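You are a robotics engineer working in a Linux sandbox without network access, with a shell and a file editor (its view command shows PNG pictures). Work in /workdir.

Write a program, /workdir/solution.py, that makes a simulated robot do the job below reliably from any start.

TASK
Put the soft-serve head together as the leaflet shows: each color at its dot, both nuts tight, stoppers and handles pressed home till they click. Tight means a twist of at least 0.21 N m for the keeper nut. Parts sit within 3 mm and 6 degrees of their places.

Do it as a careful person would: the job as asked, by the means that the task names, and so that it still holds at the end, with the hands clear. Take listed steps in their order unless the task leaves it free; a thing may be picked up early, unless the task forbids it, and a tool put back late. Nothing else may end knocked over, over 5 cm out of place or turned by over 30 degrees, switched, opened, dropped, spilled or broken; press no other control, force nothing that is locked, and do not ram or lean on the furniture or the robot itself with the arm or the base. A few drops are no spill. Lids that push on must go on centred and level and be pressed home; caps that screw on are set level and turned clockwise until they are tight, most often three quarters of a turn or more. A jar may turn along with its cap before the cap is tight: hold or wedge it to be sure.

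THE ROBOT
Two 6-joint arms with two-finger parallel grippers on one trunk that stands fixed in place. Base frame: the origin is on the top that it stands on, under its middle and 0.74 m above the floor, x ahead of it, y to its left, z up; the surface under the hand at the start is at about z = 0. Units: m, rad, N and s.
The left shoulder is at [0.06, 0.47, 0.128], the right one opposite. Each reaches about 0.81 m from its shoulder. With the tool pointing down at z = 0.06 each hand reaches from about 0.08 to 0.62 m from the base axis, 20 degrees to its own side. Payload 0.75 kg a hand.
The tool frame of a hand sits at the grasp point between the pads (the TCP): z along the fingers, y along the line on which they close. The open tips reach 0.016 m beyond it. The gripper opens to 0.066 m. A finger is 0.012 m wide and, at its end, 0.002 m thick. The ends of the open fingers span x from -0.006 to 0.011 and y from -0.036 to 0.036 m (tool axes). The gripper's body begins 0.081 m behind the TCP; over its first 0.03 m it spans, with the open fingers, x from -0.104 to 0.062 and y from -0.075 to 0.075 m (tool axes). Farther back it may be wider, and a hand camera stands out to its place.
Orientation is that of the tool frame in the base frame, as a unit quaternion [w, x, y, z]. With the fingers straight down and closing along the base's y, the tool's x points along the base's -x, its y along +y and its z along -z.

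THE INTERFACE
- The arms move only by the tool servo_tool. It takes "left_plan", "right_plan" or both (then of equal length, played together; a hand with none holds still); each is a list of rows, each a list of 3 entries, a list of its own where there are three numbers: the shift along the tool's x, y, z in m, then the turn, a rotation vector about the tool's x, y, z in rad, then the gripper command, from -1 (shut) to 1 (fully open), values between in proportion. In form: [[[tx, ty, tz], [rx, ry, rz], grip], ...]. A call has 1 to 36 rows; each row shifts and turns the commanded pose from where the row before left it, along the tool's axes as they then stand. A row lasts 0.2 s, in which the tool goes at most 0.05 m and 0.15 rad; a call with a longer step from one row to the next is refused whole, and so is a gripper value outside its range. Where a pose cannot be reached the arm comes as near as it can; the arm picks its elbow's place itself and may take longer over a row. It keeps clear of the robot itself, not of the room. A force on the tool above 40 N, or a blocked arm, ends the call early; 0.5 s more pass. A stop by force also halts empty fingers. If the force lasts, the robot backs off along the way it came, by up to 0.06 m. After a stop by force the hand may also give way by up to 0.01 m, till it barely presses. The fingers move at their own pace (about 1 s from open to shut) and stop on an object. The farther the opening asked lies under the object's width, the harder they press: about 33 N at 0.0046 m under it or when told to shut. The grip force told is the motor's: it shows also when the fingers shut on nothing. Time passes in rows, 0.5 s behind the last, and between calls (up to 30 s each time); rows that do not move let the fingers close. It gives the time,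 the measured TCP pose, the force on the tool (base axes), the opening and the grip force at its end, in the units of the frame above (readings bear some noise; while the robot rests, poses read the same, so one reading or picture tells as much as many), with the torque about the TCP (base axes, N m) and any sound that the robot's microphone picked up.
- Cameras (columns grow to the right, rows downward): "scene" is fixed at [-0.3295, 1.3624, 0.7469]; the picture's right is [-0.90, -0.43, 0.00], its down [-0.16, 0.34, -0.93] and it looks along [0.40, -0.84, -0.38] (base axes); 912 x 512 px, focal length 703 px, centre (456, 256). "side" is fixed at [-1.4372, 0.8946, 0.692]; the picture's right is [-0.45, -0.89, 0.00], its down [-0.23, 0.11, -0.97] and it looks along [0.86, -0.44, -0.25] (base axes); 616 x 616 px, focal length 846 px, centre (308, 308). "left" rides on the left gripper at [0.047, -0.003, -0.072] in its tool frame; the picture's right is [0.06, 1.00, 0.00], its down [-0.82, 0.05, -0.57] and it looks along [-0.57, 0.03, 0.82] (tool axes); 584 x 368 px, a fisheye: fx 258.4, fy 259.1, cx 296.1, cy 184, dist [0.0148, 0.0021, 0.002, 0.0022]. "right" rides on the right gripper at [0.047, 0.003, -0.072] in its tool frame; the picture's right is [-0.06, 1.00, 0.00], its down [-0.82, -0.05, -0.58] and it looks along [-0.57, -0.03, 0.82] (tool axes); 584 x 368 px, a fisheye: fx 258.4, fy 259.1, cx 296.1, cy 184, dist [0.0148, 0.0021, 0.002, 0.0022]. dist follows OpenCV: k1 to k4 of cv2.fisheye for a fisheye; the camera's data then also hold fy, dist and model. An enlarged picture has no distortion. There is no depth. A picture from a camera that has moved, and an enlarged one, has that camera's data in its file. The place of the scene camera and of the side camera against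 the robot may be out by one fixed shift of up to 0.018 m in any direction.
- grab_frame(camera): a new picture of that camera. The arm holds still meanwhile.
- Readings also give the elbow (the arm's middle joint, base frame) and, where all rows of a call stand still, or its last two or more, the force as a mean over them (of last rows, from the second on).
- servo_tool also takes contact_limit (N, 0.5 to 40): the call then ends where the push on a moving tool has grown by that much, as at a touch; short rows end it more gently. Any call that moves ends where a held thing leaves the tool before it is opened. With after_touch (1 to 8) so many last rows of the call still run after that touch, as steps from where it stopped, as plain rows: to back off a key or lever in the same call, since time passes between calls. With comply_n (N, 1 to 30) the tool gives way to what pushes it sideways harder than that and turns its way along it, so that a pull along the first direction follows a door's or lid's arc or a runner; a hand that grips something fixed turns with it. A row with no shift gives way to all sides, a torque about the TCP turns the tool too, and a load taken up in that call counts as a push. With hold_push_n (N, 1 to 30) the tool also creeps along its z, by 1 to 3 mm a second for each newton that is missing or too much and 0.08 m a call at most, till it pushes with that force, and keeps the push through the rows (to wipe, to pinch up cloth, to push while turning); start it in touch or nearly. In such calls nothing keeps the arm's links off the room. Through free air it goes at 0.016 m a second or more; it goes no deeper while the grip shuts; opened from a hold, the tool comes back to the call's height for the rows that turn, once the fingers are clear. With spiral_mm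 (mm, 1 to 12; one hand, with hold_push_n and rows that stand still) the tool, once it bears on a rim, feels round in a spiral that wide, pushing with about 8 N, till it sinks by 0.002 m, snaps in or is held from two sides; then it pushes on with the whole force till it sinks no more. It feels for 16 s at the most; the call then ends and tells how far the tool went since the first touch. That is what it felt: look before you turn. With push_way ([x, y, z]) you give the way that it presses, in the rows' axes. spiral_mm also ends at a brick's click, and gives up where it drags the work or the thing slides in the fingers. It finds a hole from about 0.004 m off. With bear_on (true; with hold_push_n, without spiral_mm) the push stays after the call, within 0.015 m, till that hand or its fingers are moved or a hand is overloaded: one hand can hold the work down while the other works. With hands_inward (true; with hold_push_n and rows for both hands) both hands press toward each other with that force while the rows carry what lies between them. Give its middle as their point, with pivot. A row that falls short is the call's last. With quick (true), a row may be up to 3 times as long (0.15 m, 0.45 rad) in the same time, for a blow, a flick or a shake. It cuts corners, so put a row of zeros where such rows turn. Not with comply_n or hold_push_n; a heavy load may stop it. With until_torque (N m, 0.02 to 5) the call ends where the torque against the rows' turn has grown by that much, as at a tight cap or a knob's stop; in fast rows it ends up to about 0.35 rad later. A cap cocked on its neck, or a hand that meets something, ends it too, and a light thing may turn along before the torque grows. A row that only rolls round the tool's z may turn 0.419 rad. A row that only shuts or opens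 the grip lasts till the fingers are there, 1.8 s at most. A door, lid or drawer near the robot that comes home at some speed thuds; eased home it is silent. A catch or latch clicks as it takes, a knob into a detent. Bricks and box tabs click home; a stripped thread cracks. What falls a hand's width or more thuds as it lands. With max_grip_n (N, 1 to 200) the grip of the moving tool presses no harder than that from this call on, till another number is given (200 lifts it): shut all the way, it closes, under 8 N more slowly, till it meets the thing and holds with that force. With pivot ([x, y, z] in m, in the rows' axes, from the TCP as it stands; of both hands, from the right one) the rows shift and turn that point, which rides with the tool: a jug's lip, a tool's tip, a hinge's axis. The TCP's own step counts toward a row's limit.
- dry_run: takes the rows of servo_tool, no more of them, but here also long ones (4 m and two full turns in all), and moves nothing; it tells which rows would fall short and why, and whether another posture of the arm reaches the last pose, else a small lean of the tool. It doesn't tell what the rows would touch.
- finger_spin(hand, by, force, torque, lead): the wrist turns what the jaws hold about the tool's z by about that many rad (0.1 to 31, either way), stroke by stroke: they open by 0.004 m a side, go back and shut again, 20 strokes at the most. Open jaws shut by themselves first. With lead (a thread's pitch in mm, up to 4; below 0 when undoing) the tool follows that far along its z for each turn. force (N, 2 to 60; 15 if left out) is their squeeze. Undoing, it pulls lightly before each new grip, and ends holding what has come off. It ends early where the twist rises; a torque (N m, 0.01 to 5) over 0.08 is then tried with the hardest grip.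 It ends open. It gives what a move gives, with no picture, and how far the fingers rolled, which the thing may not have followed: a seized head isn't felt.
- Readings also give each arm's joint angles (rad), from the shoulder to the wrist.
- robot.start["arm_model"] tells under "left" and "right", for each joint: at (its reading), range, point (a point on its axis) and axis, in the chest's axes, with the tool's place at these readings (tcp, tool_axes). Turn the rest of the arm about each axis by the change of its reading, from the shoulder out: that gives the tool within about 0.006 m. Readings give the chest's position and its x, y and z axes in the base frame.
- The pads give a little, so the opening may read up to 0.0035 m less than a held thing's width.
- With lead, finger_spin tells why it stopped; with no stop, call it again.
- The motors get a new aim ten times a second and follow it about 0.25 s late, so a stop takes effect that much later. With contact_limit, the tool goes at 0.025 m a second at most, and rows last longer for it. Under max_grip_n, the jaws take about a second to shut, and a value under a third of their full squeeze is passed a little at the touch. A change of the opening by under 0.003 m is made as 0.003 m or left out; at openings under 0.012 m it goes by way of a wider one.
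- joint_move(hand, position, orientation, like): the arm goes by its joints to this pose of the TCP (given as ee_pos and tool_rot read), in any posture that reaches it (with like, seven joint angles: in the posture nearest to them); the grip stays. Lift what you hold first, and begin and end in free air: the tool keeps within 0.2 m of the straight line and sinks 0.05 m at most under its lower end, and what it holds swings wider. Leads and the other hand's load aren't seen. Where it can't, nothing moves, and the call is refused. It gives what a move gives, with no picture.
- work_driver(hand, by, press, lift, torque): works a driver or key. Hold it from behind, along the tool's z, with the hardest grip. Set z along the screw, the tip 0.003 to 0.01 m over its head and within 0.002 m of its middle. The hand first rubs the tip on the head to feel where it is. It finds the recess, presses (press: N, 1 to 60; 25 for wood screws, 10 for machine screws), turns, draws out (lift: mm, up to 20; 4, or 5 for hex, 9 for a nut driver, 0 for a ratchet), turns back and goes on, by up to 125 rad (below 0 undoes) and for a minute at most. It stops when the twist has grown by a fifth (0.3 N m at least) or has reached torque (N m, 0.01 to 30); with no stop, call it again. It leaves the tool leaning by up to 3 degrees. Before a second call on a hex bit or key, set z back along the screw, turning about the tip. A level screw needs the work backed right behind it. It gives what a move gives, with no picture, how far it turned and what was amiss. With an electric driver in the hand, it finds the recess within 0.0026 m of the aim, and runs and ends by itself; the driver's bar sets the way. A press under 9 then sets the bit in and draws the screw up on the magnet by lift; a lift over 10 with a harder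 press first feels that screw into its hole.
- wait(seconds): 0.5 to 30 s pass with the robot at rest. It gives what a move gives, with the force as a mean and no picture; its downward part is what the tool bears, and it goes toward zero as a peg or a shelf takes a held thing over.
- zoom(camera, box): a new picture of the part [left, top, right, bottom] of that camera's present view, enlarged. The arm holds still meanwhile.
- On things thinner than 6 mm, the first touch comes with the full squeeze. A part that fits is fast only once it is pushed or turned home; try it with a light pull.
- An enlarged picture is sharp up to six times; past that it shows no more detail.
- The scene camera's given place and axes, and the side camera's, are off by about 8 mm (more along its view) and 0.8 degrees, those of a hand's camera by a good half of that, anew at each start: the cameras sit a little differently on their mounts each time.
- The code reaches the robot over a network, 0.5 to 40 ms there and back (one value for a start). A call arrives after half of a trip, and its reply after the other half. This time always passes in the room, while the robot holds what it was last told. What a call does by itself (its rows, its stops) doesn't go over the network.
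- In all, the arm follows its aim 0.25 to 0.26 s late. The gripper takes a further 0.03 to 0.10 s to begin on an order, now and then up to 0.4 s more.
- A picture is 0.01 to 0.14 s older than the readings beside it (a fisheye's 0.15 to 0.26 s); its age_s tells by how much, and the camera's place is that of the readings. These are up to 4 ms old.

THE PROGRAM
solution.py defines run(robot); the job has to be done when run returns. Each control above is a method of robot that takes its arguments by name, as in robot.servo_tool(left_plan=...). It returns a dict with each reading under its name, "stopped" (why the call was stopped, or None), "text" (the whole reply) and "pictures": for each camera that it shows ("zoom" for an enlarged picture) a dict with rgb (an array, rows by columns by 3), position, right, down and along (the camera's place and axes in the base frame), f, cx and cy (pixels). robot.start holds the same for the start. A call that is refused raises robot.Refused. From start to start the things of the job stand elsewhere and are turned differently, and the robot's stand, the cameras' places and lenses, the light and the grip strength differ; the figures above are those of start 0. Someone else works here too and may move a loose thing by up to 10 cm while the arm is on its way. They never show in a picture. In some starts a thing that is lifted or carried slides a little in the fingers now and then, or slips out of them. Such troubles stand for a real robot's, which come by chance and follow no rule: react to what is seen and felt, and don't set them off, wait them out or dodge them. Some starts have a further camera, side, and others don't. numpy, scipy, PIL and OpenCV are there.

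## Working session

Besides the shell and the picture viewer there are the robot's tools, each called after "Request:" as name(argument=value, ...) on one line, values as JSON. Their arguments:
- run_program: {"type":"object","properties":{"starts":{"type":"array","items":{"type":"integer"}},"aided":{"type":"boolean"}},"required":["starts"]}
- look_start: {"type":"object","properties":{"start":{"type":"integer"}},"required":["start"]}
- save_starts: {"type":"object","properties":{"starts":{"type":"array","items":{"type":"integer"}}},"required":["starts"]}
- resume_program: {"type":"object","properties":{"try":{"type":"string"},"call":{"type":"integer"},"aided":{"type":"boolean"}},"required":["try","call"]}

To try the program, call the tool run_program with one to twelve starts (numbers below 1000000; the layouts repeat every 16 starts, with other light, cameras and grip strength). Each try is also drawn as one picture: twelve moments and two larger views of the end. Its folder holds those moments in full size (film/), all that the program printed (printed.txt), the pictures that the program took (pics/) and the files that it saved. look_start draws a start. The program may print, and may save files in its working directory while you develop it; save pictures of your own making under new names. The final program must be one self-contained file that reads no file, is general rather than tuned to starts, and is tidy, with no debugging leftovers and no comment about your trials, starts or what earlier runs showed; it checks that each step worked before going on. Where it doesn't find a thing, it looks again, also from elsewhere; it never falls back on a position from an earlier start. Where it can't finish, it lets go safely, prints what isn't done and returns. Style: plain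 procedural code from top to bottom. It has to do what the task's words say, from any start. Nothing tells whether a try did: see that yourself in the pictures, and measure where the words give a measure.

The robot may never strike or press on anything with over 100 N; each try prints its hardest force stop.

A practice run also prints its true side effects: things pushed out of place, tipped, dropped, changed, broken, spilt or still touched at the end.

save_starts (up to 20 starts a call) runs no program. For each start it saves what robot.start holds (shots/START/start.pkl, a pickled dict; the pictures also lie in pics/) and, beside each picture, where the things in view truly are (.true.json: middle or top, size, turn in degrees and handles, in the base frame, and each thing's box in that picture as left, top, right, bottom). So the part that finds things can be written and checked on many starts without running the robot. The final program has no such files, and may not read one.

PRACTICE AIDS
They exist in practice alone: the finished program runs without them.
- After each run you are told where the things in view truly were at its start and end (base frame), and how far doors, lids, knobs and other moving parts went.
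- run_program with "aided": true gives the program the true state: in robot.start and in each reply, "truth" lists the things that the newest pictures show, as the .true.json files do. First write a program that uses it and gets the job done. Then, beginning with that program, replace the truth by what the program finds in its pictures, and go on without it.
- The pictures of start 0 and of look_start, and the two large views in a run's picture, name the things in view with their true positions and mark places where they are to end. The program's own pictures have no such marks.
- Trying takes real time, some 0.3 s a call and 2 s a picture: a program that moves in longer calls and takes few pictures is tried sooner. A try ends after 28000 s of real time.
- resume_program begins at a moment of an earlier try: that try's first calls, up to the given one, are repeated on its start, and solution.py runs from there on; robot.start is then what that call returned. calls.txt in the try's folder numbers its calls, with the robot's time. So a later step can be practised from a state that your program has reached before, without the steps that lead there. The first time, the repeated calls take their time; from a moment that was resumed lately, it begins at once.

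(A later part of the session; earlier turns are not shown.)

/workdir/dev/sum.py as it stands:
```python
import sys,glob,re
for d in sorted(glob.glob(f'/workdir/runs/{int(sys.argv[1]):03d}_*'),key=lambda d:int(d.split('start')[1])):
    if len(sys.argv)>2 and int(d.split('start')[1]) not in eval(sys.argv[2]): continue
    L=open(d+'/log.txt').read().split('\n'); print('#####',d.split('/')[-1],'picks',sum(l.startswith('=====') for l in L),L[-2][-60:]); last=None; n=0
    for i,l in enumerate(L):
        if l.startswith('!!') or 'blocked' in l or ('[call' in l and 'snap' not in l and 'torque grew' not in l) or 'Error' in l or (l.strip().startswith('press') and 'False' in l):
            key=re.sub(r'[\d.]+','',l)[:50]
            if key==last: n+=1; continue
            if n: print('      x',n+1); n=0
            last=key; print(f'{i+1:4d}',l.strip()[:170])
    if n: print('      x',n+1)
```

Request:
run_program(starts=[32,33,35,37,38,40,41,42,43,44,46,47], aided=true)

```text
start 32: the program ran to its end; ended at 1789 s after 1060 calls; force stops 0; side effects: none; picture: runs/022_start32/film.png
truly, at the start (base frame, m): chocolate draw valve middle [0.435, 0.255, 0.072], turned -87.0 degrees; return spring middle [0.074, 0.112, 0.015], turned 5.0 degrees; twist draw valve middle [0.43, 0.367, 0.072], turned -87.0 degrees; return spring middle [0.466, 0.158, 0.015], turned -120.0 degrees; vanilla draw valve middle [0.433, 0.311, 0.072], turned -87.0 degrees; return spring middle [0.24, 0.253, 0.015], turned -50.0 degrees; keeper bar middle [0.23, 0.008, 0.018], turned -63.0 degrees; chocolate draw handle middle [0.447, -0.299, 0.012], turned -32.0 degrees; twist draw handle middle [0.331, -0.457, 0.012], turned -95.0 degrees; vanilla draw handle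 middle [0.292, -0.173, 0.02], turned 0.0 degrees; prime stopper middle [0.212, -0.12, 0.009], turned -102.0 degrees; keeper nut middle [0.278, -0.269, 0.018], turned 151.0 degrees; prime stopper middle [0.271, -0.222, 0.017], turned 59.0 degrees; keeper nut middle [0.413, -0.392, 0.01], turned 25.0 degrees; bar rest middle [0.23, 0.008, 0.007], turned -63.0 degrees; handle board middle [0.284, -0.246, 0.015], turned -84.0 degrees
truly, at the end (base frame, m): chocolate draw valve middle [0.33, 0.048, 0.114], turned -117.0 degrees; return spring middle [0.33, 0.047, 0.127], turned 34.0 degrees; twist draw valve middle [0.329, 0.0, 0.114], turned -133.0 degrees; return spring middle [0.33, -0.049, 0.127], turned -63.0 degrees; vanilla draw valve middle [0.33, -0.048, 0.114], turned -131.0 degrees; return spring middle [0.33, 0.0, 0.127], turned 54.0 degrees; keeper bar middle [0.33, 0.001, 0.146], turned -90.0 degrees; chocolate draw handle middle [0.33, 0.048, 0.198], turned -166.0 degrees; twist draw handle middle [0.329, 0.0, 0.198], turned -155.0 degrees; vanilla draw handle middle [0.33, -0.048, 0.198], turned 165.0 degrees; prime stopper middle [0.378, 0.062, 0.1], turned -61.0 degrees; keeper nut middle [0.33, 0.098, 0.16], turned -152.0 degrees; prime stopper middle [0.378, -0.062, 0.1], turned -56.0 degrees; keeper nut middle [0.33, -0.098, 0.16], turned 57.0 degrees; valve board middle [0.391, 0.309, 0.014], turned -87.0 degrees; handle board middle [0.284, -0.246, 0.015], turned -84.0 degrees
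The head is assembled.

start 33: the program ran to its end; ended at 2076 s after 1454 calls; force stops 0; side effects: none; picture: runs/022_start33/film.png
truly, at the start (base frame, m): chocolate draw valve middle [0.406, 0.276, 0.072], turned -113.0 degrees; return spring middle [0.179, 0.292, 0.015], turned 133.0 degrees; twist draw valve middle [0.45, 0.379, 0.072], turned -113.0 degrees; return spring middle [0.112, 0.265, 0.015], turned -80.0 degrees; vanilla draw valve middle [0.428, 0.327, 0.072], turned -113.0 degrees; return spring middle [0.448, 0.066, 0.015], turned 76.0 degrees; keeper bar middle [0.19, 0.145, 0.018], turned -87.0 degrees; chocolate draw handle middle [0.443, -0.242, 0.02], turned -55.0 degrees; twist draw handle middle [0.521, -0.28, 0.012], turned 39.0 degrees; vanilla draw handle middle [0.389, -0.054, 0.012], turned -79.0 degrees; prime stopper middle [0.234, -0.022, 0.009], turned -91.0 degrees; keeper nut middle [0.342, -0.225, 0.018], turned -102.0 degrees; prime stopper middle [0.244, -0.189, 0.009], turned -153.0 degrees; keeper nut middle [0.216, -0.26, 0.01], turned 144.0 degrees; valve board middle [0.39, 0.344, 0.014], turned -113.0 degrees; bar rest middle [0.19, 0.145, 0.007], turned -87.0 degrees
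truly, at the end (base frame, m): chocolate draw valve middle [0.33, 0.148, 0.114], turned -133.0 degrees; return spring middle [0.33, 0.101, 0.127], turned 127.0 degrees; twist draw valve middle [0.33, 0.101, 0.114], turned -154.0 degrees; return spring middle [0.33, 0.148, 0.127], turned -46.0 degrees; vanilla draw valve middle [0.33, 0.052, 0.114], turned -162.0 degrees; return spring middle [0.331, 0.052, 0.127], turned -103.0 degrees; keeper bar middle [0.33, 0.1, 0.146], turned -90.0 degrees; chocolate draw handle middle [0.33, 0.148, 0.198], turned -134.0 degrees; twist draw handle middle [0.33, 0.1, 0.198], turned -169.0 degrees; vanilla draw handle middle [0.33, 0.052, 0.198], turned -134.0 degrees; prime stopper middle [0.378, 0.162, 0.1], turned -4.0 degrees; keeper nut middle [0.33, 0.198, 0.16], turned -43.0 degrees; prime stopper middle [0.378, 0.038, 0.1], turned -48.0 degrees; keeper nut middle [0.33, 0.002, 0.16], turned -164.0 degrees; valve board middle [0.39, 0.344, 0.014], turned -113.0 degrees
The head is assembled.

start 35: the program ran to its end; ended at 1587 s after 961 calls; force stops 0; side effects: none; picture: runs/022_start35/film.png
truly, at the start (base frame, m): chocolate draw valve middle [0.4, 0.223, 0.072], turned -92.0 degrees; return spring middle [0.289, 0.412, 0.015], turned -28.0 degrees; twist draw valve middle [0.404, 0.335, 0.072], turned -92.0 degrees; return spring middle [0.249, 0.07, 0.015], turned -135.0 degrees; vanilla draw valve middle [0.402, 0.279, 0.072], turned -92.0 degrees; return spring middle [0.282, -0.072, 0.017], turned 104.0 degrees; keeper bar middle [0.184, 0.041, 0.018], turned -89.0 degrees; chocolate draw handle middle [0.376, -0.31, 0.02], turned -174.0 degrees; twist draw handle middle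 [0.428, -0.402, 0.019], turned 27.0 degrees; vanilla draw handle middle [0.362, -0.176, 0.012], turned -115.0 degrees; prime stopper middle [0.22, -0.137, 0.009], turned 34.0 degrees; keeper nut middle [0.129, -0.212, 0.01], turned -167.0 degrees; prime stopper middle [0.21, -0.203, 0.009], turned 48.0 degrees; keeper nut middle [0.258, -0.302, 0.01], turned -3.0 degrees; bar rest middle [0.184, 0.041, 0.007], turned -89.0 degrees; handle board middle [0.389, -0.299, 0.015], turned -99.0 degrees
truly, at the end (base frame, m): chocolate draw valve middle [0.33, 0.048, 0.114], turned -108.0 degrees; return spring middle [0.33, 0.049, 0.127], turned -75.0 degrees; twist draw valve middle [0.33, 0.0, 0.114], turned -132.0 degrees; return spring middle [0.331, 0.0, 0.127], turned -80.0 degrees; vanilla draw valve middle [0.33, -0.048, 0.114], turned -91.0 degrees; return spring middle [0.33, -0.047, 0.127], turned 176.0 degrees; keeper bar middle [0.33, 0.0, 0.146], turned -90.0 degrees; chocolate draw handle middle [0.33, 0.048, 0.198], turned -106.0 degrees; twist draw handle middle [0.33, 0.0, 0.198], turned -75.0 degrees; vanilla draw handle middle [0.33, -0.048, 0.198], turned 165.0 degrees; prime stopper middle [0.378, 0.062, 0.1], turned -69.0 degrees; keeper nut middle [0.33, 0.098, 0.16], turned -143.0 degrees; prime stopper middle [0.378, -0.062, 0.1], turned -26.0 degrees; keeper nut middle [0.33, -0.098, 0.16], turned -6.0 degrees; handle board middle [0.387, -0.301, 0.015], turned -98.0 degrees; valve board middle [0.36, 0.281, 0.014], turned -92.0 degrees
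The head is assembled.

start 37: the program ran to its end; ended at 4816 s after 2011 calls; force stops 1, the hardest at 40 N; side effects: none; picture: runs/022_start37/film.png
truly, at the start (base frame, m): chocolate draw valve middle [0.403, 0.314, 0.072], turned -77.0 degrees; return spring middle [0.331, 0.557, 0.015], turned -12.0 degrees; twist draw valve middle [0.378, 0.424, 0.072], turned -77.0 degrees; return spring middle [0.11, 0.296, 0.015], turned -37.0 degrees; vanilla draw valve middle [0.391, 0.369, 0.072], turned -77.0 degrees; return spring middle [0.272, 0.138, 0.015], turned -124.0 degrees; keeper bar middle [0.182, 0.069, 0.018], turned -93.0 degrees; chocolate draw handle middle [0.398, -0.231, 0.02], turned -100.0 degrees; twist draw handle middle [0.387, -0.327, 0.016], turned -159.0 degrees; vanilla draw handle middle [0.402, -0.138, 0.02], turned -80.0 degrees; prime stopper middle [0.367, -0.059, 0.009], turned 90.0 degrees; keeper nut middle [0.35, -0.274, 0.018], turned 142.0 degrees; prime stopper middle [0.304, -0.227, 0.017], turned -166.0 degrees; keeper nut middle [0.087, -0.264, 0.01], turned -20.0 degrees; valve board middle [0.35, 0.36, 0.014], turned -77.0 degrees; bar rest middle [0.182, 0.069, 0.007], turned -93.0 degrees
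truly, at the end (base frame, m): chocolate draw valve middle [0.33, 0.148, 0.114], turned -106.0 degrees; return spring middle [0.331, 0.148, 0.127], turned -86.0 degrees; twist draw valve middle [0.33, 0.1, 0.114], turned -120.0 degrees; return spring middle [0.329, 0.1, 0.127], turned -21.0 degrees; vanilla draw valve middle [0.33, 0.052, 0.114], turned -128.0 degrees; return spring middle [0.329, 0.053, 0.127], turned -153.0 degrees; keeper bar middle [0.33, 0.101, 0.146], turned -90.0 degrees; chocolate draw handle middle [0.397, -0.232, 0.02], turned -100.0 degrees; twist draw handle middle [0.385, -0.328, 0.016], turned -156.0 degrees; vanilla draw handle middle [0.401, -0.139, 0.02], turned -80.0 degrees; keeper nut middle [0.33, 0.198, 0.16], turned -149.0 degrees; prime stopper middle [0.378, 0.038, 0.1], turned -75.0 degrees; keeper nut middle [0.33, 0.002, 0.16], turned 31.0 degrees; valve board middle [0.35, 0.36, 0.014], turned -77.0 degrees
Stopped: the nut could not be fitted
Not done: brown handle, blue handle, yellow handle, black nut

start 38: the program ran to its end; ended at 1019 s after 681 calls; force stops 0; side effects: none; picture: runs/022_start38/film.png
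truly, at the start (base frame, m): chocolate draw valve middle [0.353, 0.301, 0.072], turned -90.0 degrees; return spring middle [0.405, 0.203, 0.015], turned 152.0 degrees; twist draw valve middle [0.352, 0.413, 0.072], turned -90.0 degrees; return spring middle [0.247, 0.244, 0.011], turned -175.0 degrees; vanilla draw valve middle [0.352, 0.357, 0.072], turned -90.0 degrees; return spring middle [0.234, -0.029, 0.017], turned -83.0 degrees; keeper bar middle [0.145, -0.005, 0.018], turned -118.0 degrees; chocolate draw handle middle [0.363, -0.185, 0.042], turned -90.0 degrees; twist draw handle middle [0.362, -0.245, 0.042], turned -90.0 degrees; vanilla draw handle middle [0.363, -0.125, 0.042], turned -90.0 degrees; prime stopper middle [0.184, -0.22, 0.009], turned 155.0 degrees; keeper nut middle [0.053, -0.171, 0.01], turned -100.0 degrees; prime stopper middle [0.119, -0.178, 0.009], turned 148.0 degrees; keeper nut middle [0.407, -0.355, 0.01], turned 158.0 degrees; valve board middle [0.31, 0.357, 0.014], turned -90.0 degrees; handle board middle [0.321, -0.185, 0.015], turned -90.0 degrees
truly, at the end (base frame, m): chocolate draw valve middle [0.28, 0.098, 0.114], turned -120.0 degrees; return spring middle [0.281, 0.05, 0.127], turned 108.0 degrees; twist draw valve middle [0.28, 0.05, 0.114], turned -138.0 degrees; return spring middle [0.28, 0.097, 0.127], turned 60.0 degrees; vanilla draw valve middle [0.28, 0.002, 0.114], turned -142.0 degrees; return spring middle [0.28, 0.003, 0.127], turned 6.0 degrees; keeper bar middle [0.28, 0.051, 0.146], turned -90.0 degrees; chocolate draw handle middle [0.363, -0.185, 0.042], turned -90.0 degrees; twist draw handle middle [0.362, -0.245, 0.042], turned -90.0 degrees; vanilla draw handle middle [0.363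, -0.125, 0.042], turned -90.0 degrees; prime stopper middle [0.328, -0.012, 0.1], turned 153.0 degrees; keeper nut middle [0.053, -0.12, 0.01], turned -101.0 degrees; prime stopper middle [0.328, 0.112, 0.1], turned -65.0 degrees; keeper nut middle [0.407, -0.355, 0.01], turned 158.0 degrees; valve board middle [0.31, 0.357, 0.014], turned -90.0 degrees
Stopped: the nut could not be fitted
Not done: brown handle, blue handle, yellow handle, black nut, black nut

start 40: the program ran to its end; ended at 1480 s after 884 calls; force stops 0; side effects: none; picture: runs/022_start40/film.png
truly, at the start (base frame, m): chocolate draw valve middle [0.295, 0.193, 0.072], turned -120.0 degrees; return spring middle [0.342, 0.11, 0.015], turned -25.0 degrees; twist draw valve middle [0.351, 0.289, 0.072], turned -120.0 degrees; return spring middle [0.214, 0.031, 0.011], turned -97.0 degrees; vanilla draw valve middle [0.323, 0.241, 0.072], turned -120.0 degrees; return spring middle [0.067, -0.102, 0.015], turned 166.0 degrees; keeper bar middle [0.17, -0.07, 0.018], turned -86.0 degrees; chocolate draw handle middle [0.35, -0.37, 0.02], turned -4.0 degrees; twist draw handle middle [0.382, -0.432, 0.02], turned 126.0 degrees; vanilla draw handle middle [0.299, -0.197, 0.014], turned -40.0 degrees; prime stopper middle [0.09, -0.165, 0.009], turned -80.0 degrees; keeper nut middle [0.13, -0.277, 0.014], turned 91.0 degrees; prime stopper middle [0.177, -0.237, 0.009], turned 144.0 degrees; keeper nut middle [0.03, -0.257, 0.01], turned 96.0 degrees; handle board middle [0.334, -0.347, 0.015], turned -79.0 degrees; bar rest middle [0.17, -0.07, 0.007], turned -86.0 degrees
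truly, at the end (base frame, m): chocolate draw valve middle [0.28, -0.002, 0.114], turned -129.0 degrees; return spring middle [0.28, -0.05, 0.127], turned -22.0 degrees; twist draw valve middle [0.28, -0.05, 0.114], turned -158.0 degrees; return spring middle [0.279, -0.097, 0.127], turned -87.0 degrees; vanilla draw valve middle [0.28, -0.098, 0.114], turned -174.0 degrees; return spring middle [0.279, -0.001, 0.127], turned 21.0 degrees; keeper bar middle [0.28, -0.051, 0.146], turned -90.0 degrees; chocolate draw handle middle [0.28, -0.002, 0.198], turned -50.0 degrees; twist draw handle middle [0.28, -0.05, 0.198], turned -133.0 degrees; vanilla draw handle middle [0.28, -0.098, 0.198], turned -89.0 degrees; prime stopper middle [0.328, -0.112, 0.1], turned -46.0 degrees; keeper nut middle [0.28, 0.048, 0.16], turned 12.0 degrees; prime stopper middle [0.328, 0.012, 0.1], turned -38.0 degrees; keeper nut middle [0.28, -0.148, 0.16], turned 19.0 degrees; handle board middle [0.334, -0.347, 0.015], turned -79.0 degrees; valve board middle [0.286, 0.262, 0.014], turned -120.0 degrees
The head is assembled.

start 41: the program ran to its end; ended at 1519 s after 934 calls; force stops 0; side effects: none; picture: runs/022_start41/film.png
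truly, at the start (base frame, m): chocolate draw valve middle [0.35, 0.127, 0.072], turned -105.0 degrees; return spring middle [0.422, 0.345, 0.015], turned -59.0 degrees; twist draw valve middle [0.378, 0.236, 0.072], turned -105.0 degrees; return spring middle [0.286, 0.14, 0.023], turned 148.0 degrees; vanilla draw valve middle [0.364, 0.182, 0.072], turned -105.0 degrees; return spring middle [0.497, 0.264, 0.015], turned -153.0 degrees; keeper bar middle [0.194, -0.095, 0.018], turned -99.0 degrees; chocolate draw handle middle [0.339, -0.352, 0.02], turned 83.0 degrees; twist draw handle middle [0.43, -0.395, 0.02], turned 163.0 degrees; vanilla draw handle middle [0.446, -0.301, 0.019], turned -103.0 degrees; prime stopper middle [0.277, -0.184, 0.009], turned 100.0 degrees; keeper nut middle [0.274, -0.326, 0.018], turned 12.0 degrees; prime stopper middle [0.233, -0.269, 0.009], turned -14.0 degrees; keeper nut middle [0.124, -0.31, 0.01], turned 25.0 degrees; valve board middle [0.323, 0.192, 0.014], turned -105.0 degrees; bar rest middle [0.194, -0.095, 0.007], turned -99.0 degrees
truly, at the end (base frame, m): chocolate draw valve middle [0.33, -0.002, 0.114], turned -113.0 degrees; return spring middle [0.331, -0.002, 0.127], turned 115.0 degrees; twist draw valve middle [0.33, -0.05, 0.114], turned -101.0 degrees; return spring middle [0.331, -0.097, 0.127], turned 135.0 degrees; vanilla draw valve middle [0.33, -0.098, 0.114], turned -18.0 degrees; return spring middle [0.33, -0.05, 0.127], turned -8.0 degrees; keeper bar middle [0.33, -0.051, 0.146], turned -90.0 degrees; chocolate draw handle middle [0.33, -0.002, 0.198], turned -76.0 degrees; twist draw handle middle [0.33, -0.05, 0.198], turned -106.0 degrees; vanilla draw handle middle [0.33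, -0.098, 0.198], turned -136.0 degrees; prime stopper middle [0.378, 0.012, 0.1], turned -61.0 degrees; keeper nut middle [0.33, 0.048, 0.16], turned 61.0 degrees; prime stopper middle [0.378, -0.112, 0.1], turned -161.0 degrees; keeper nut middle [0.33, -0.148, 0.16], turned -1.0 degrees; handle board middle [0.358, -0.328, 0.015], turned -90.0 degrees
The head is assembled.

start 42: the program ran to its end; ended at 1704 s after 1035 calls; force stops 0; side effects: none; picture: runs/022_start42/film.png
truly, at the start (base frame, m): chocolate draw valve middle [0.272, 0.187, 0.072], turned -96.0 degrees; return spring middle [0.233, 0.22, 0.023], turned -11.0 degrees; twist draw valve middle [0.283, 0.298, 0.072], turned -96.0 degrees; return spring middle [0.211, -0.061, 0.011], turned 80.0 degrees; vanilla draw valve middle [0.277, 0.243, 0.072], turned -96.0 degrees; return spring middle [0.39, 0.137, 0.015], turned 153.0 degrees; keeper bar middle [0.138, -0.047, 0.018], turned -96.0 degrees; chocolate draw handle middle [0.383, -0.33, 0.015], turned 151.0 degrees; twist draw handle middle [0.319, -0.425, 0.02], turned 23.0 degrees; vanilla draw handle middle [0.281, -0.25, 0.018], turned 170.0 degrees; prime stopper middle [0.167, -0.287, 0.009], turned -102.0 degrees; keeper nut middle [0.266, -0.371, 0.018], turned -106.0 degrees; prime stopper middle [0.232, -0.319, 0.017], turned 17.0 degrees; keeper nut middle [0.281, -0.496, 0.013], turned -64.0 degrees; handle board middle [0.282, -0.368, 0.015], turned -61.0 degrees; valve board middle [0.236, 0.247, 0.014], turned -96.0 degrees
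truly, at the end (base frame, m): chocolate draw valve middle [0.28, -0.002, 0.114], turned -108.0 degrees; return spring middle [0.281, -0.003, 0.127], turned -132.0 degrees; twist draw valve middle [0.28, -0.051, 0.114], turned -125.0 degrees; return spring middle [0.281, -0.099, 0.127], turned -144.0 degrees; vanilla draw valve middle [0.28, -0.098, 0.114], turned 11.0 degrees; return spring middle [0.28, -0.05, 0.127], turned 142.0 degrees; keeper bar middle [0.28, -0.051, 0.146], turned -90.0 degrees; chocolate draw handle middle [0.28, -0.002, 0.198], turned 165.0 degrees; twist draw handle middle [0.28, -0.051, 0.198], turned -134.0 degrees; vanilla draw handle middle [0.28, -0.098, 0.198], turned 134.0 degrees; prime stopper middle [0.328, 0.012, 0.1], turned 157.0 degrees; keeper nut middle [0.28, 0.048, 0.16], turned -152.0 degrees; prime stopper middle [0.328, -0.112, 0.1], turned -46.0 degrees; keeper nut middle [0.28, -0.148, 0.16], turned 14.0 degrees; handle board middle [0.282, -0.368, 0.015], turned -61.0 degrees; valve board middle [0.236, 0.247, 0.014], turned -96.0 degrees
The head is assembled.

start 43: the program ran to its end; ended at 1854 s after 1161 calls; force stops 0; side effects: none; picture: runs/022_start43/film.png
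truly, at the start (base frame, m): chocolate draw valve middle [0.313, 0.234, 0.072], turned -83.0 degrees; return spring middle [0.267, 0.163, 0.011], turned -5.0 degrees; twist draw valve middle [0.3, 0.345, 0.072], turned -83.0 degrees; return spring middle [0.421, 0.047, 0.015], turned -164.0 degrees; vanilla draw valve middle [0.307, 0.29, 0.072], turned -83.0 degrees; return spring middle [0.162, 0.272, 0.011], turned -83.0 degrees; keeper bar middle [0.158, -0.015, 0.018], turned -90.0 degrees; chocolate draw handle middle [0.409, -0.161, 0.012], turned -29.0 degrees; twist draw handle middle [0.414, -0.36, 0.012], turned 144.0 degrees; vanilla draw handle middle [0.347, -0.149, 0.012], turned -50.0 degrees; prime stopper middle [0.266, -0.156, 0.009], turned -126.0 degrees; keeper nut middle [0.267, -0.34, 0.018], turned -147.0 degrees; prime stopper middle [0.221, -0.24, 0.017], turned -98.0 degrees; keeper nut middle [0.242, -0.398, 0.018], turned -71.0 degrees; bar rest middle [0.158, -0.015, 0.007], turned -90.0 degrees; handle board middle [0.258, -0.316, 0.015], turned -71.0 degrees
truly, at the end (base frame, m): chocolate draw valve middle [0.28, 0.049, 0.114], turned -100.0 degrees; return spring middle [0.28, 0.0, 0.127], turned -36.0 degrees; twist draw valve middle [0.28, 0.0, 0.114], turned -126.0 degrees; return spring middle [0.28, -0.049, 0.127], turned -112.0 degrees; vanilla draw valve middle [0.28, -0.048, 0.114], turned -119.0 degrees; return spring middle [0.28, 0.049, 0.127], turned 169.0 degrees; keeper bar middle [0.28, 0.001, 0.146], turned -90.0 degrees; chocolate draw handle middle [0.28, 0.049, 0.198], turned -75.0 degrees; twist draw handle middle [0.28, 0.0, 0.198], turned -42.0 degrees; vanilla draw handle middle [0.28, -0.048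, 0.198], turned 89.0 degrees; prime stopper middle [0.328, 0.062, 0.1], turned -154.0 degrees; keeper nut middle [0.28, 0.098, 0.16], turned -149.0 degrees; prime stopper middle [0.328, -0.062, 0.1], turned 48.0 degrees; keeper nut middle [0.28, -0.098, 0.16], turned -47.0 degrees; handle board middle [0.255, -0.317, 0.015], turned -71.0 degrees; valve board middle [0.265, 0.285, 0.014], turned -83.0 degrees
The head is assembled.

start 44: the program ran to its end; ended at 1503 s after 928 calls; force stops 0; side effects: none; picture: runs/022_start44/film.png
truly, at the start (base frame, m): chocolate draw valve middle [0.457, 0.112, 0.072], turned -88.0 degrees; return spring middle [0.362, 0.278, 0.011], turned -179.0 degrees; twist draw valve middle [0.453, 0.224, 0.072], turned -88.0 degrees; return spring middle [0.155, 0.039, 0.015], turned -78.0 degrees; vanilla draw valve middle [0.455, 0.168, 0.072], turned -88.0 degrees; return spring middle [0.241, 0.113, 0.015], turned -2.0 degrees; keeper bar middle [0.246, -0.038, 0.018], turned -98.0 degrees; chocolate draw handle middle [0.435, -0.388, 0.017], turned -51.0 degrees; twist draw handle middle [0.502, -0.51, 0.012], turned -71.0 degrees; vanilla draw handle middle [0.446, -0.263, 0.012], turned 62.0 degrees; prime stopper middle [0.247, -0.282, 0.012], turned 82.0 degrees; keeper nut middle [0.355, -0.375, 0.018], turned -16.0 degrees; prime stopper middle [0.279, -0.328, 0.017], turned 169.0 degrees; keeper nut middle [0.265, -0.449, 0.018], turned -107.0 degrees; bar rest middle [0.246, -0.038, 0.007], turned -98.0 degrees; handle board middle [0.343, -0.361, 0.015], turned -89.0 degrees
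truly, at the end (base frame, m): chocolate draw valve middle [0.33, -0.053, 0.114], turned -115.0 degrees; return spring middle [0.33, -0.054, 0.127], turned -85.0 degrees; twist draw valve middle [0.33, -0.1, 0.114], turned -22.0 degrees; return spring middle [0.33, -0.148, 0.127], turned -74.0 degrees; vanilla draw valve middle [0.33, -0.148, 0.114], turned 166.0 degrees; return spring middle [0.33, -0.1, 0.127], turned -42.0 degrees; keeper bar middle [0.33, -0.1, 0.146], turned -90.0 degrees; chocolate draw handle middle [0.33, -0.053, 0.198], turned -116.0 degrees; twist draw handle middle [0.33, -0.1, 0.198], turned 144.0 degrees; vanilla draw handle middle [0.33, -0.148, 0.198], turned 114.0 degrees; prime stopper middle [0.378, -0.038, 0.1], turned -28.0 degrees; keeper nut middle [0.33, -0.002, 0.16], turned 65.0 degrees; prime stopper middle [0.378, -0.162, 0.1], turned -119.0 degrees; keeper nut middle [0.33, -0.198, 0.16], turned -106.0 degrees; handle board middle [0.342, -0.361, 0.015], turned -89.0 degrees
The head is assembled.

start 46: the program ran to its end; ended at 1524 s after 929 calls; force stops 0; side effects: none; picture: runs/022_start46/film.png
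truly, at the start (base frame, m): chocolate draw valve middle [0.38, 0.193, 0.072], turned -82.0 degrees; return spring middle [0.19, 0.31, 0.015], turned -152.0 degrees; twist draw valve middle [0.364, 0.304, 0.072], turned -82.0 degrees; return spring middle [0.096, 0.109, 0.015], turned -149.0 degrees; vanilla draw valve middle [0.372, 0.249, 0.072], turned -82.0 degrees; return spring middle [0.458, 0.191, 0.015], turned -122.0 degrees; keeper bar middle [0.202, -0.004, 0.018], turned -82.0 degrees; chocolate draw handle middle [0.409, -0.328, 0.02], turned 5.0 degrees; twist draw handle middle [0.365, -0.389, 0.019], turned -109.0 degrees; vanilla draw handle middle [0.322, -0.143, 0.013], turned -61.0 degrees; prime stopper middle [0.197, -0.168, 0.009], turned 120.0 degrees; keeper nut middle [0.31, -0.299, 0.018], turned -131.0 degrees; prime stopper middle [0.089, -0.136, 0.009], turned 11.0 degrees; keeper nut middle [0.155, -0.305, 0.01], turned -32.0 degrees; bar rest middle [0.202, -0.004, 0.007], turned -82.0 degrees; valve board middle [0.331, 0.243, 0.014], turned -82.0 degrees
truly, at the end (base frame, m): chocolate draw valve middle [0.33, 0.048, 0.114], turned -97.0 degrees; return spring middle [0.33, 0.048, 0.127], turned -168.0 degrees; twist draw valve middle [0.33, 0.0, 0.114], turned -115.0 degrees; return spring middle [0.331, 0.001, 0.127], turned 159.0 degrees; vanilla draw valve middle [0.33, -0.048, 0.114], turned -131.0 degrees; return spring middle [0.329, -0.047, 0.127], turned 46.0 degrees; keeper bar middle [0.33, 0.001, 0.146], turned -90.0 degrees; chocolate draw handle middle [0.33, 0.048, 0.198], turned -125.0 degrees; twist draw handle middle [0.33, 0.0, 0.198], turned -95.0 degrees; vanilla draw handle middle [0.33, -0.048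, 0.198], turned 146.0 degrees; prime stopper middle [0.378, 0.062, 0.1], turned -15.0 degrees; keeper nut middle [0.33, 0.098, 0.16], turned -39.0 degrees; prime stopper middle [0.378, -0.062, 0.1], turned -40.0 degrees; keeper nut middle [0.33, -0.098, 0.16], turned -46.0 degrees; handle board middle [0.372, -0.3, 0.015], turned -104.0 degrees; valve board middle [0.331, 0.243, 0.014], turned -82.0 degrees
The head is assembled.

start 47: the program ran to its end; ended at 502 s after 327 calls; force stops 0; side effects: none; picture: runs/022_start47/film.png
truly, at the start (base frame, m): chocolate draw valve middle [0.346, 0.191, 0.072], turned -84.0 degrees; return spring middle [0.175, 0.112, 0.015], turned 141.0 degrees; twist draw valve middle [0.335, 0.303, 0.072], turned -84.0 degrees; return spring middle [0.182, 0.28, 0.011], turned -74.0 degrees; vanilla draw valve middle [0.341, 0.247, 0.072], turned -84.0 degrees; return spring middle [0.19, 0.406, 0.015], turned 57.0 degrees; keeper bar middle [0.233, 0.005, 0.018], turned -92.0 degrees; chocolate draw handle middle [0.563, -0.228, 0.012], turned -9.0 degrees; twist draw handle middle [0.406, -0.301, 0.042], turned -76.0 degrees; vanilla draw handle middle [0.487, -0.213, 0.012], turned -172.0 degrees; prime stopper middle [0.346, -0.174, 0.017], turned 77.0 degrees; keeper nut middle [0.4, -0.395, 0.01], turned 16.0 degrees; prime stopper middle [0.304, -0.236, 0.029], turned -76.0 degrees; keeper nut middle [0.362, -0.458, 0.01], turned -29.0 degrees; valve board middle [0.299, 0.243, 0.014], turned -84.0 degrees; bar rest middle [0.233, 0.005, 0.007], turned -92.0 degrees
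truly, at the end (base frame, m): chocolate draw valve middle [0.346, 0.191, 0.072], turned -84.0 degrees; return spring middle [0.175, 0.112, 0.015], turned 141.0 degrees; twist draw valve middle [0.335, 0.303, 0.072], turned -84.0 degrees; return spring middle [0.182, 0.28, 0.011], turned -74.0 degrees; vanilla draw valve middle [0.341, 0.247, 0.072], turned -84.0 degrees; return spring middle [0.19, 0.406, 0.015], turned 57.0 degrees; keeper bar middle [0.233, 0.005, 0.018], turned -92.0 degrees; chocolate draw handle middle [0.563, -0.228, 0.012], turned -9.0 degrees; twist draw handle middle [0.405, -0.302, 0.042], turned -75.0 degrees; vanilla draw handle middle [0.487, -0.213, 0.012], turned -172.0 degrees; prime stopper middle [0.378, 0.062, 0.1], turned -73.0 degrees; keeper nut middle [0.4, -0.395, 0.01], turned 16.0 degrees; prime stopper middle [0.374, -0.079, 0.12], turned 163.0 degrees; keeper nut middle [0.362, -0.458, 0.01], turned -29.0 degrees; valve board middle [0.299, 0.243, 0.014], turned -84.0 degrees; handle board middle [0.349, -0.255, 0.015], turned -75.0 degrees
Stopped: the stopper could not be fitted
Not done: metal bar, brown valve, blue valve, yellow valve, brown handle, blue handle, yellow handle, red stopper, black nut, black nut, coil spring, coil spring, coil spring
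```

```bash
cd /workdir; ls; wc -l src/*.py; python3 dev/sum.py 22 | head -150
```

```text
dev
exp
pics
runs
shots
show_truth.py
solution.py
src
src_bak3
src_bak4
src_bak5
start0
view
   91 src/00_header.py
  117 src/10_geometry.py
  173 src/15_solids.py
  167 src/20_motion.py
  247 src/30_camera.py
  320 src/40_measuring.py
  115 src/45_finding.py
  119 src/50_looking.py
  134 src/60_planning.py
  173 src/70_handling.py
  122 src/75_fitting.py
  133 src/80_start.py
 1911 total
##### 022_start32 picks 23 END [] t=1789 cpu=158 real=2255
  36 !! stopper red the part is no longer where it was call 131
  60 !! stopper red the part was not gripped call 189
 187 [call 571 t=930.1] stopped in row 7 (left hand): the held thing left the tool; the commanded pose is now the measured one
 188 !! bar metal stopped in row 7 (left hand): the held thing left the tool; the commanded pose is now the measured one call 571
 208 !! nut black the part is no longer where it was call 626
 288 [call 896 t=1548.4] right hand out of reach, approached as far as the arm can: row 4 (row 4: the arm would meet the robot's body; short by 0.003 m and 0.0 rad)
 291 !! handle blue the part was not gripped call 906
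##### 022_start33 picks 24 END [] t=2076 cpu=171 real=2646
  53 blocked 69 T[ 3.3 -1.7 -1. ] tilt 0/1
  74 blocked 79 T[ 2.6 -1.4 -0.8] tilt 1/1
  78 blocked 81 T[ 0.7  7.3 -3.8] tilt 1/7
      x 7
 103 !! stopper red the part does not go in call 355
 118 blocked 100 T[-0.3  3.7 -3.1] tilt 1/6
 122 blocked 102 T[-2.   5.2 -4.1] tilt 1/7
 126 blocked 104 T[-1.1  5.2 -4.1] tilt 0/7
      x 4
 142 blocked 112 T[-2.   6.  -4.5] tilt 1/8
 146 blocked 114 T[-2.4  6.4 -4.5] tilt 1/8
 147 !! stopper red the part does not go in call 506
 162 blocked 121 T[-1.2  5.  -3.7] tilt 1/7
 166 blocked 123 T[-0.8  4.8 -3.5] tilt 1/6
      x 5
 240 !! spring coil no free way for the arm call 797
 339 !! nut black the part is no longer where it was call 1110
 348 [call 1132 t=1535.5] heard: thud | stopped in row 8 (right hand): the held thing left the tool; the commanded pose is now the measured one
 349 !! nut black stopped in row 8 (right hand): the held thing left the tool; the commanded pose is now the measured one call 1132
##### 022_start35 picks 19 END [] t=1588 cpu=136 real=2080
##### 022_start37 picks 26 handle', 'handle', 'handle', 'nut'] t=4816 cpu=132 real=5842
  60 blocked 72 T[ 1.5  1.7 -0.2] tilt 1/2
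 121 !! spring coil the part was not gripped call 375
 226 [call 700 t=1090.7] stopped in row 4 (right hand): the held thing left the tool; the commanded pose is now the measured one
 227 !! nut black stopped in row 4 (right hand): the held thing left the tool; the commanded pose is now the measured one call 700
 447 [call 1804 t=4221.2] stopped in row 1 (right hand): the force on the tool passed its limit at 40 N (the readings are from after the stop); the commanded pose is now the m
 448 !! nut black stopped in row 1 (right hand): the force on the tool passed its limit at 40 N (the readings are from after the stop); the commanded pose is now the measured 
##### 022_start38 picks 12 , 'handle', 'handle', 'nut', 'nut'] t=1019 cpu=102 real=1376
  59 [call 198 t=363.8] heard: thud | stopped in row 5 (right hand): the held thing left the tool; the commanded pose is now the measured one
  60 !! stopper red stopped in row 5 (right hand): the held thing left the tool; the commanded pose is now the measured one call 198
 160 !! spring coil the part was not gripped call 510
 200 !! nut black the part cannot be put there as it is held call 619
      x 14
##### 022_start40 picks 16 END [] t=1480 cpu=115 real=1948
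##### 022_start41 picks 17 END [] t=1519 cpu=113 real=1996
 122 blocked 104 T[-2.8  3.2  2.8] tilt 1/1
 153 [call 476 t=758.4] stopped in row 4 (left hand): the held thing left the tool; the commanded pose is now the measured one
 154 !! spring coil stopped in row 4 (left hand): the held thing left the tool; the commanded pose is now the measured one call 476
##### 022_start42 picks 20 END [] t=1704 cpu=144 real=2236
  38 !! stopper red the part was not gripped call 136
  87 blocked 88 T[-5.4 -0.  -1.1] tilt 1/2
##### 022_start43 picks 23 END [] t=1854 cpu=175 real=2415
 153 !! spring coil the part was not gripped call 481
 180 blocked 138 T[ 5.4  1.8 -0.9] tilt 0/180
      x 5
 200 blocked 148 T[ 5.3  2.  -0.8] tilt 1/180
 231 [call 727 t=1058.3] heard: thud | stopped in row 8 (right hand): the held thing left the tool; the commanded pose is now the measured one
 232 !! nut black stopped in row 8 (right hand): the held thing left the tool; the commanded pose is now the measured one call 727
 351 !! handle yellow the part was not gripped call 1086
##### 022_start44 picks 17 END [] t=1504 cpu=115 real=1961
 164 blocked 129 T[ 2.7 -2.1 -1.7] tilt 1/178
 168 blocked 131 T[ 3.2 -2.  -1.7] tilt 2/177
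##### 022_start46 picks 17 END [] t=1524 cpu=122 real=1992
  36 !! stopper red the part is no longer where it was call 133
##### 022_start47 picks 2 , 'nut', 'spring', 'spring', 'spring'] t=502 cpu=59 real=753
  61 blocked 74 T[ 1.8  0.9 13.1] tilt 0/16
  65 blocked 76 T[ 3.8 -1.5 15. ] tilt 0/3
  69 blocked 78 T[-2.5  3.2 -2.3] tilt 1/13
  73 blocked 80 T[ 0.1  1.9 -0.4] tilt 0/9
      x 3
  85 blocked 86 T[0.8 1.4 0. ] tilt 0/8
  89 blocked 88 T[-0.1  2.3  0.2] tilt 1/9
  90 !! stopper red the part does not go in call 277
  92 !! stopper red the part cannot be put there as it is held call 279
      x 13
```

```bash
cd /workdir; cat dev/sum.py; cat dev/build.py; cat exp/full.py; cat exp/probe.py
```

```text
# Notes (persist across compaction / restarts; files >40MB vanish on restart)
Leaflet order: 2 stoppers (rear ledge) -> 3 valves (at dots; brown +y, blue mid, yellow -y) -> 3 springs on stems -> bar -> 2 nuts -> 3 handles.
Head frame: origin on table under middle bore, x to rear. top z=.110, block x+-.028,y+-.112, bores y=0,+-.048 r=.0144; ledge z=.100 to x=.066, holes (.048,+-.062) r=.0063;
 posts y=+-.098 shoulder z=.142, stud top .164; dots on front face z=.0887; block bottom .035.
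Arm: commands persist (rows relative to last command). Error = const joint offsets + camera mount (resid .2mm). Friction hysteresis ~1mm horiz, 3mm z; 2-3 corrections give ~.6mm.
Zoom of hand cam = pinhole 584x584 crop, box must lie in picture. Runs are parallel, about real time. Layout = start%16 (hand start poses vary).
Source in src/*.py, `python3 dev/build.py [experiment.py]` concatenates to solution.py (experiment adds dev/harness.py).
import sys,glob,re
for d in sorted(glob.glob(f'/workdir/runs/{int(sys.argv[1]):03d}_*'),key=lambda d:int(d.split('start')[1])):
    if len(sys.argv)>2 and int(d.split('start')[1]) not in eval(sys.argv[2]): continue
    L=open(d+'/log.txt').read().split('\n'); print('#####',d.split('/')[-1],'picks',sum(l.startswith('=====') for l in L),L[-2][-60:]); last=None; n=0
    for i,l in enumerate(L):
        if l.startswith('!!') or 'blocked' in l or ('[call' in l and 'snap' not in l and 'torque grew' not in l) or 'Error' in l or (l.strip().startswith('press') and 'False' in l):
            key=re.sub(r'[\d.]+','',l)[:50]
            if key==last: n+=1; continue
            if n: print('      x',n+1); n=0
            last=key; print(f'{i+1:4d}',l.strip()[:170])
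    if n: print('      x',n+1)
import sys,glob
s=''.join(open(f).read() for f in sorted(glob.glob('/workdir/src/*.py')))
h=open('/workdir/dev/harness.py').read()
open('/workdir/dev/sol.py','w').write(s+h)
if len(sys.argv)>1: s+=h+'\n\n'+open(sys.argv[1]).read()
open('/workdir/solution.py','w').write(s); compile(s,'solution.py','exec'); print(s.count('\n'),'lines')

DEV.survey=True
```

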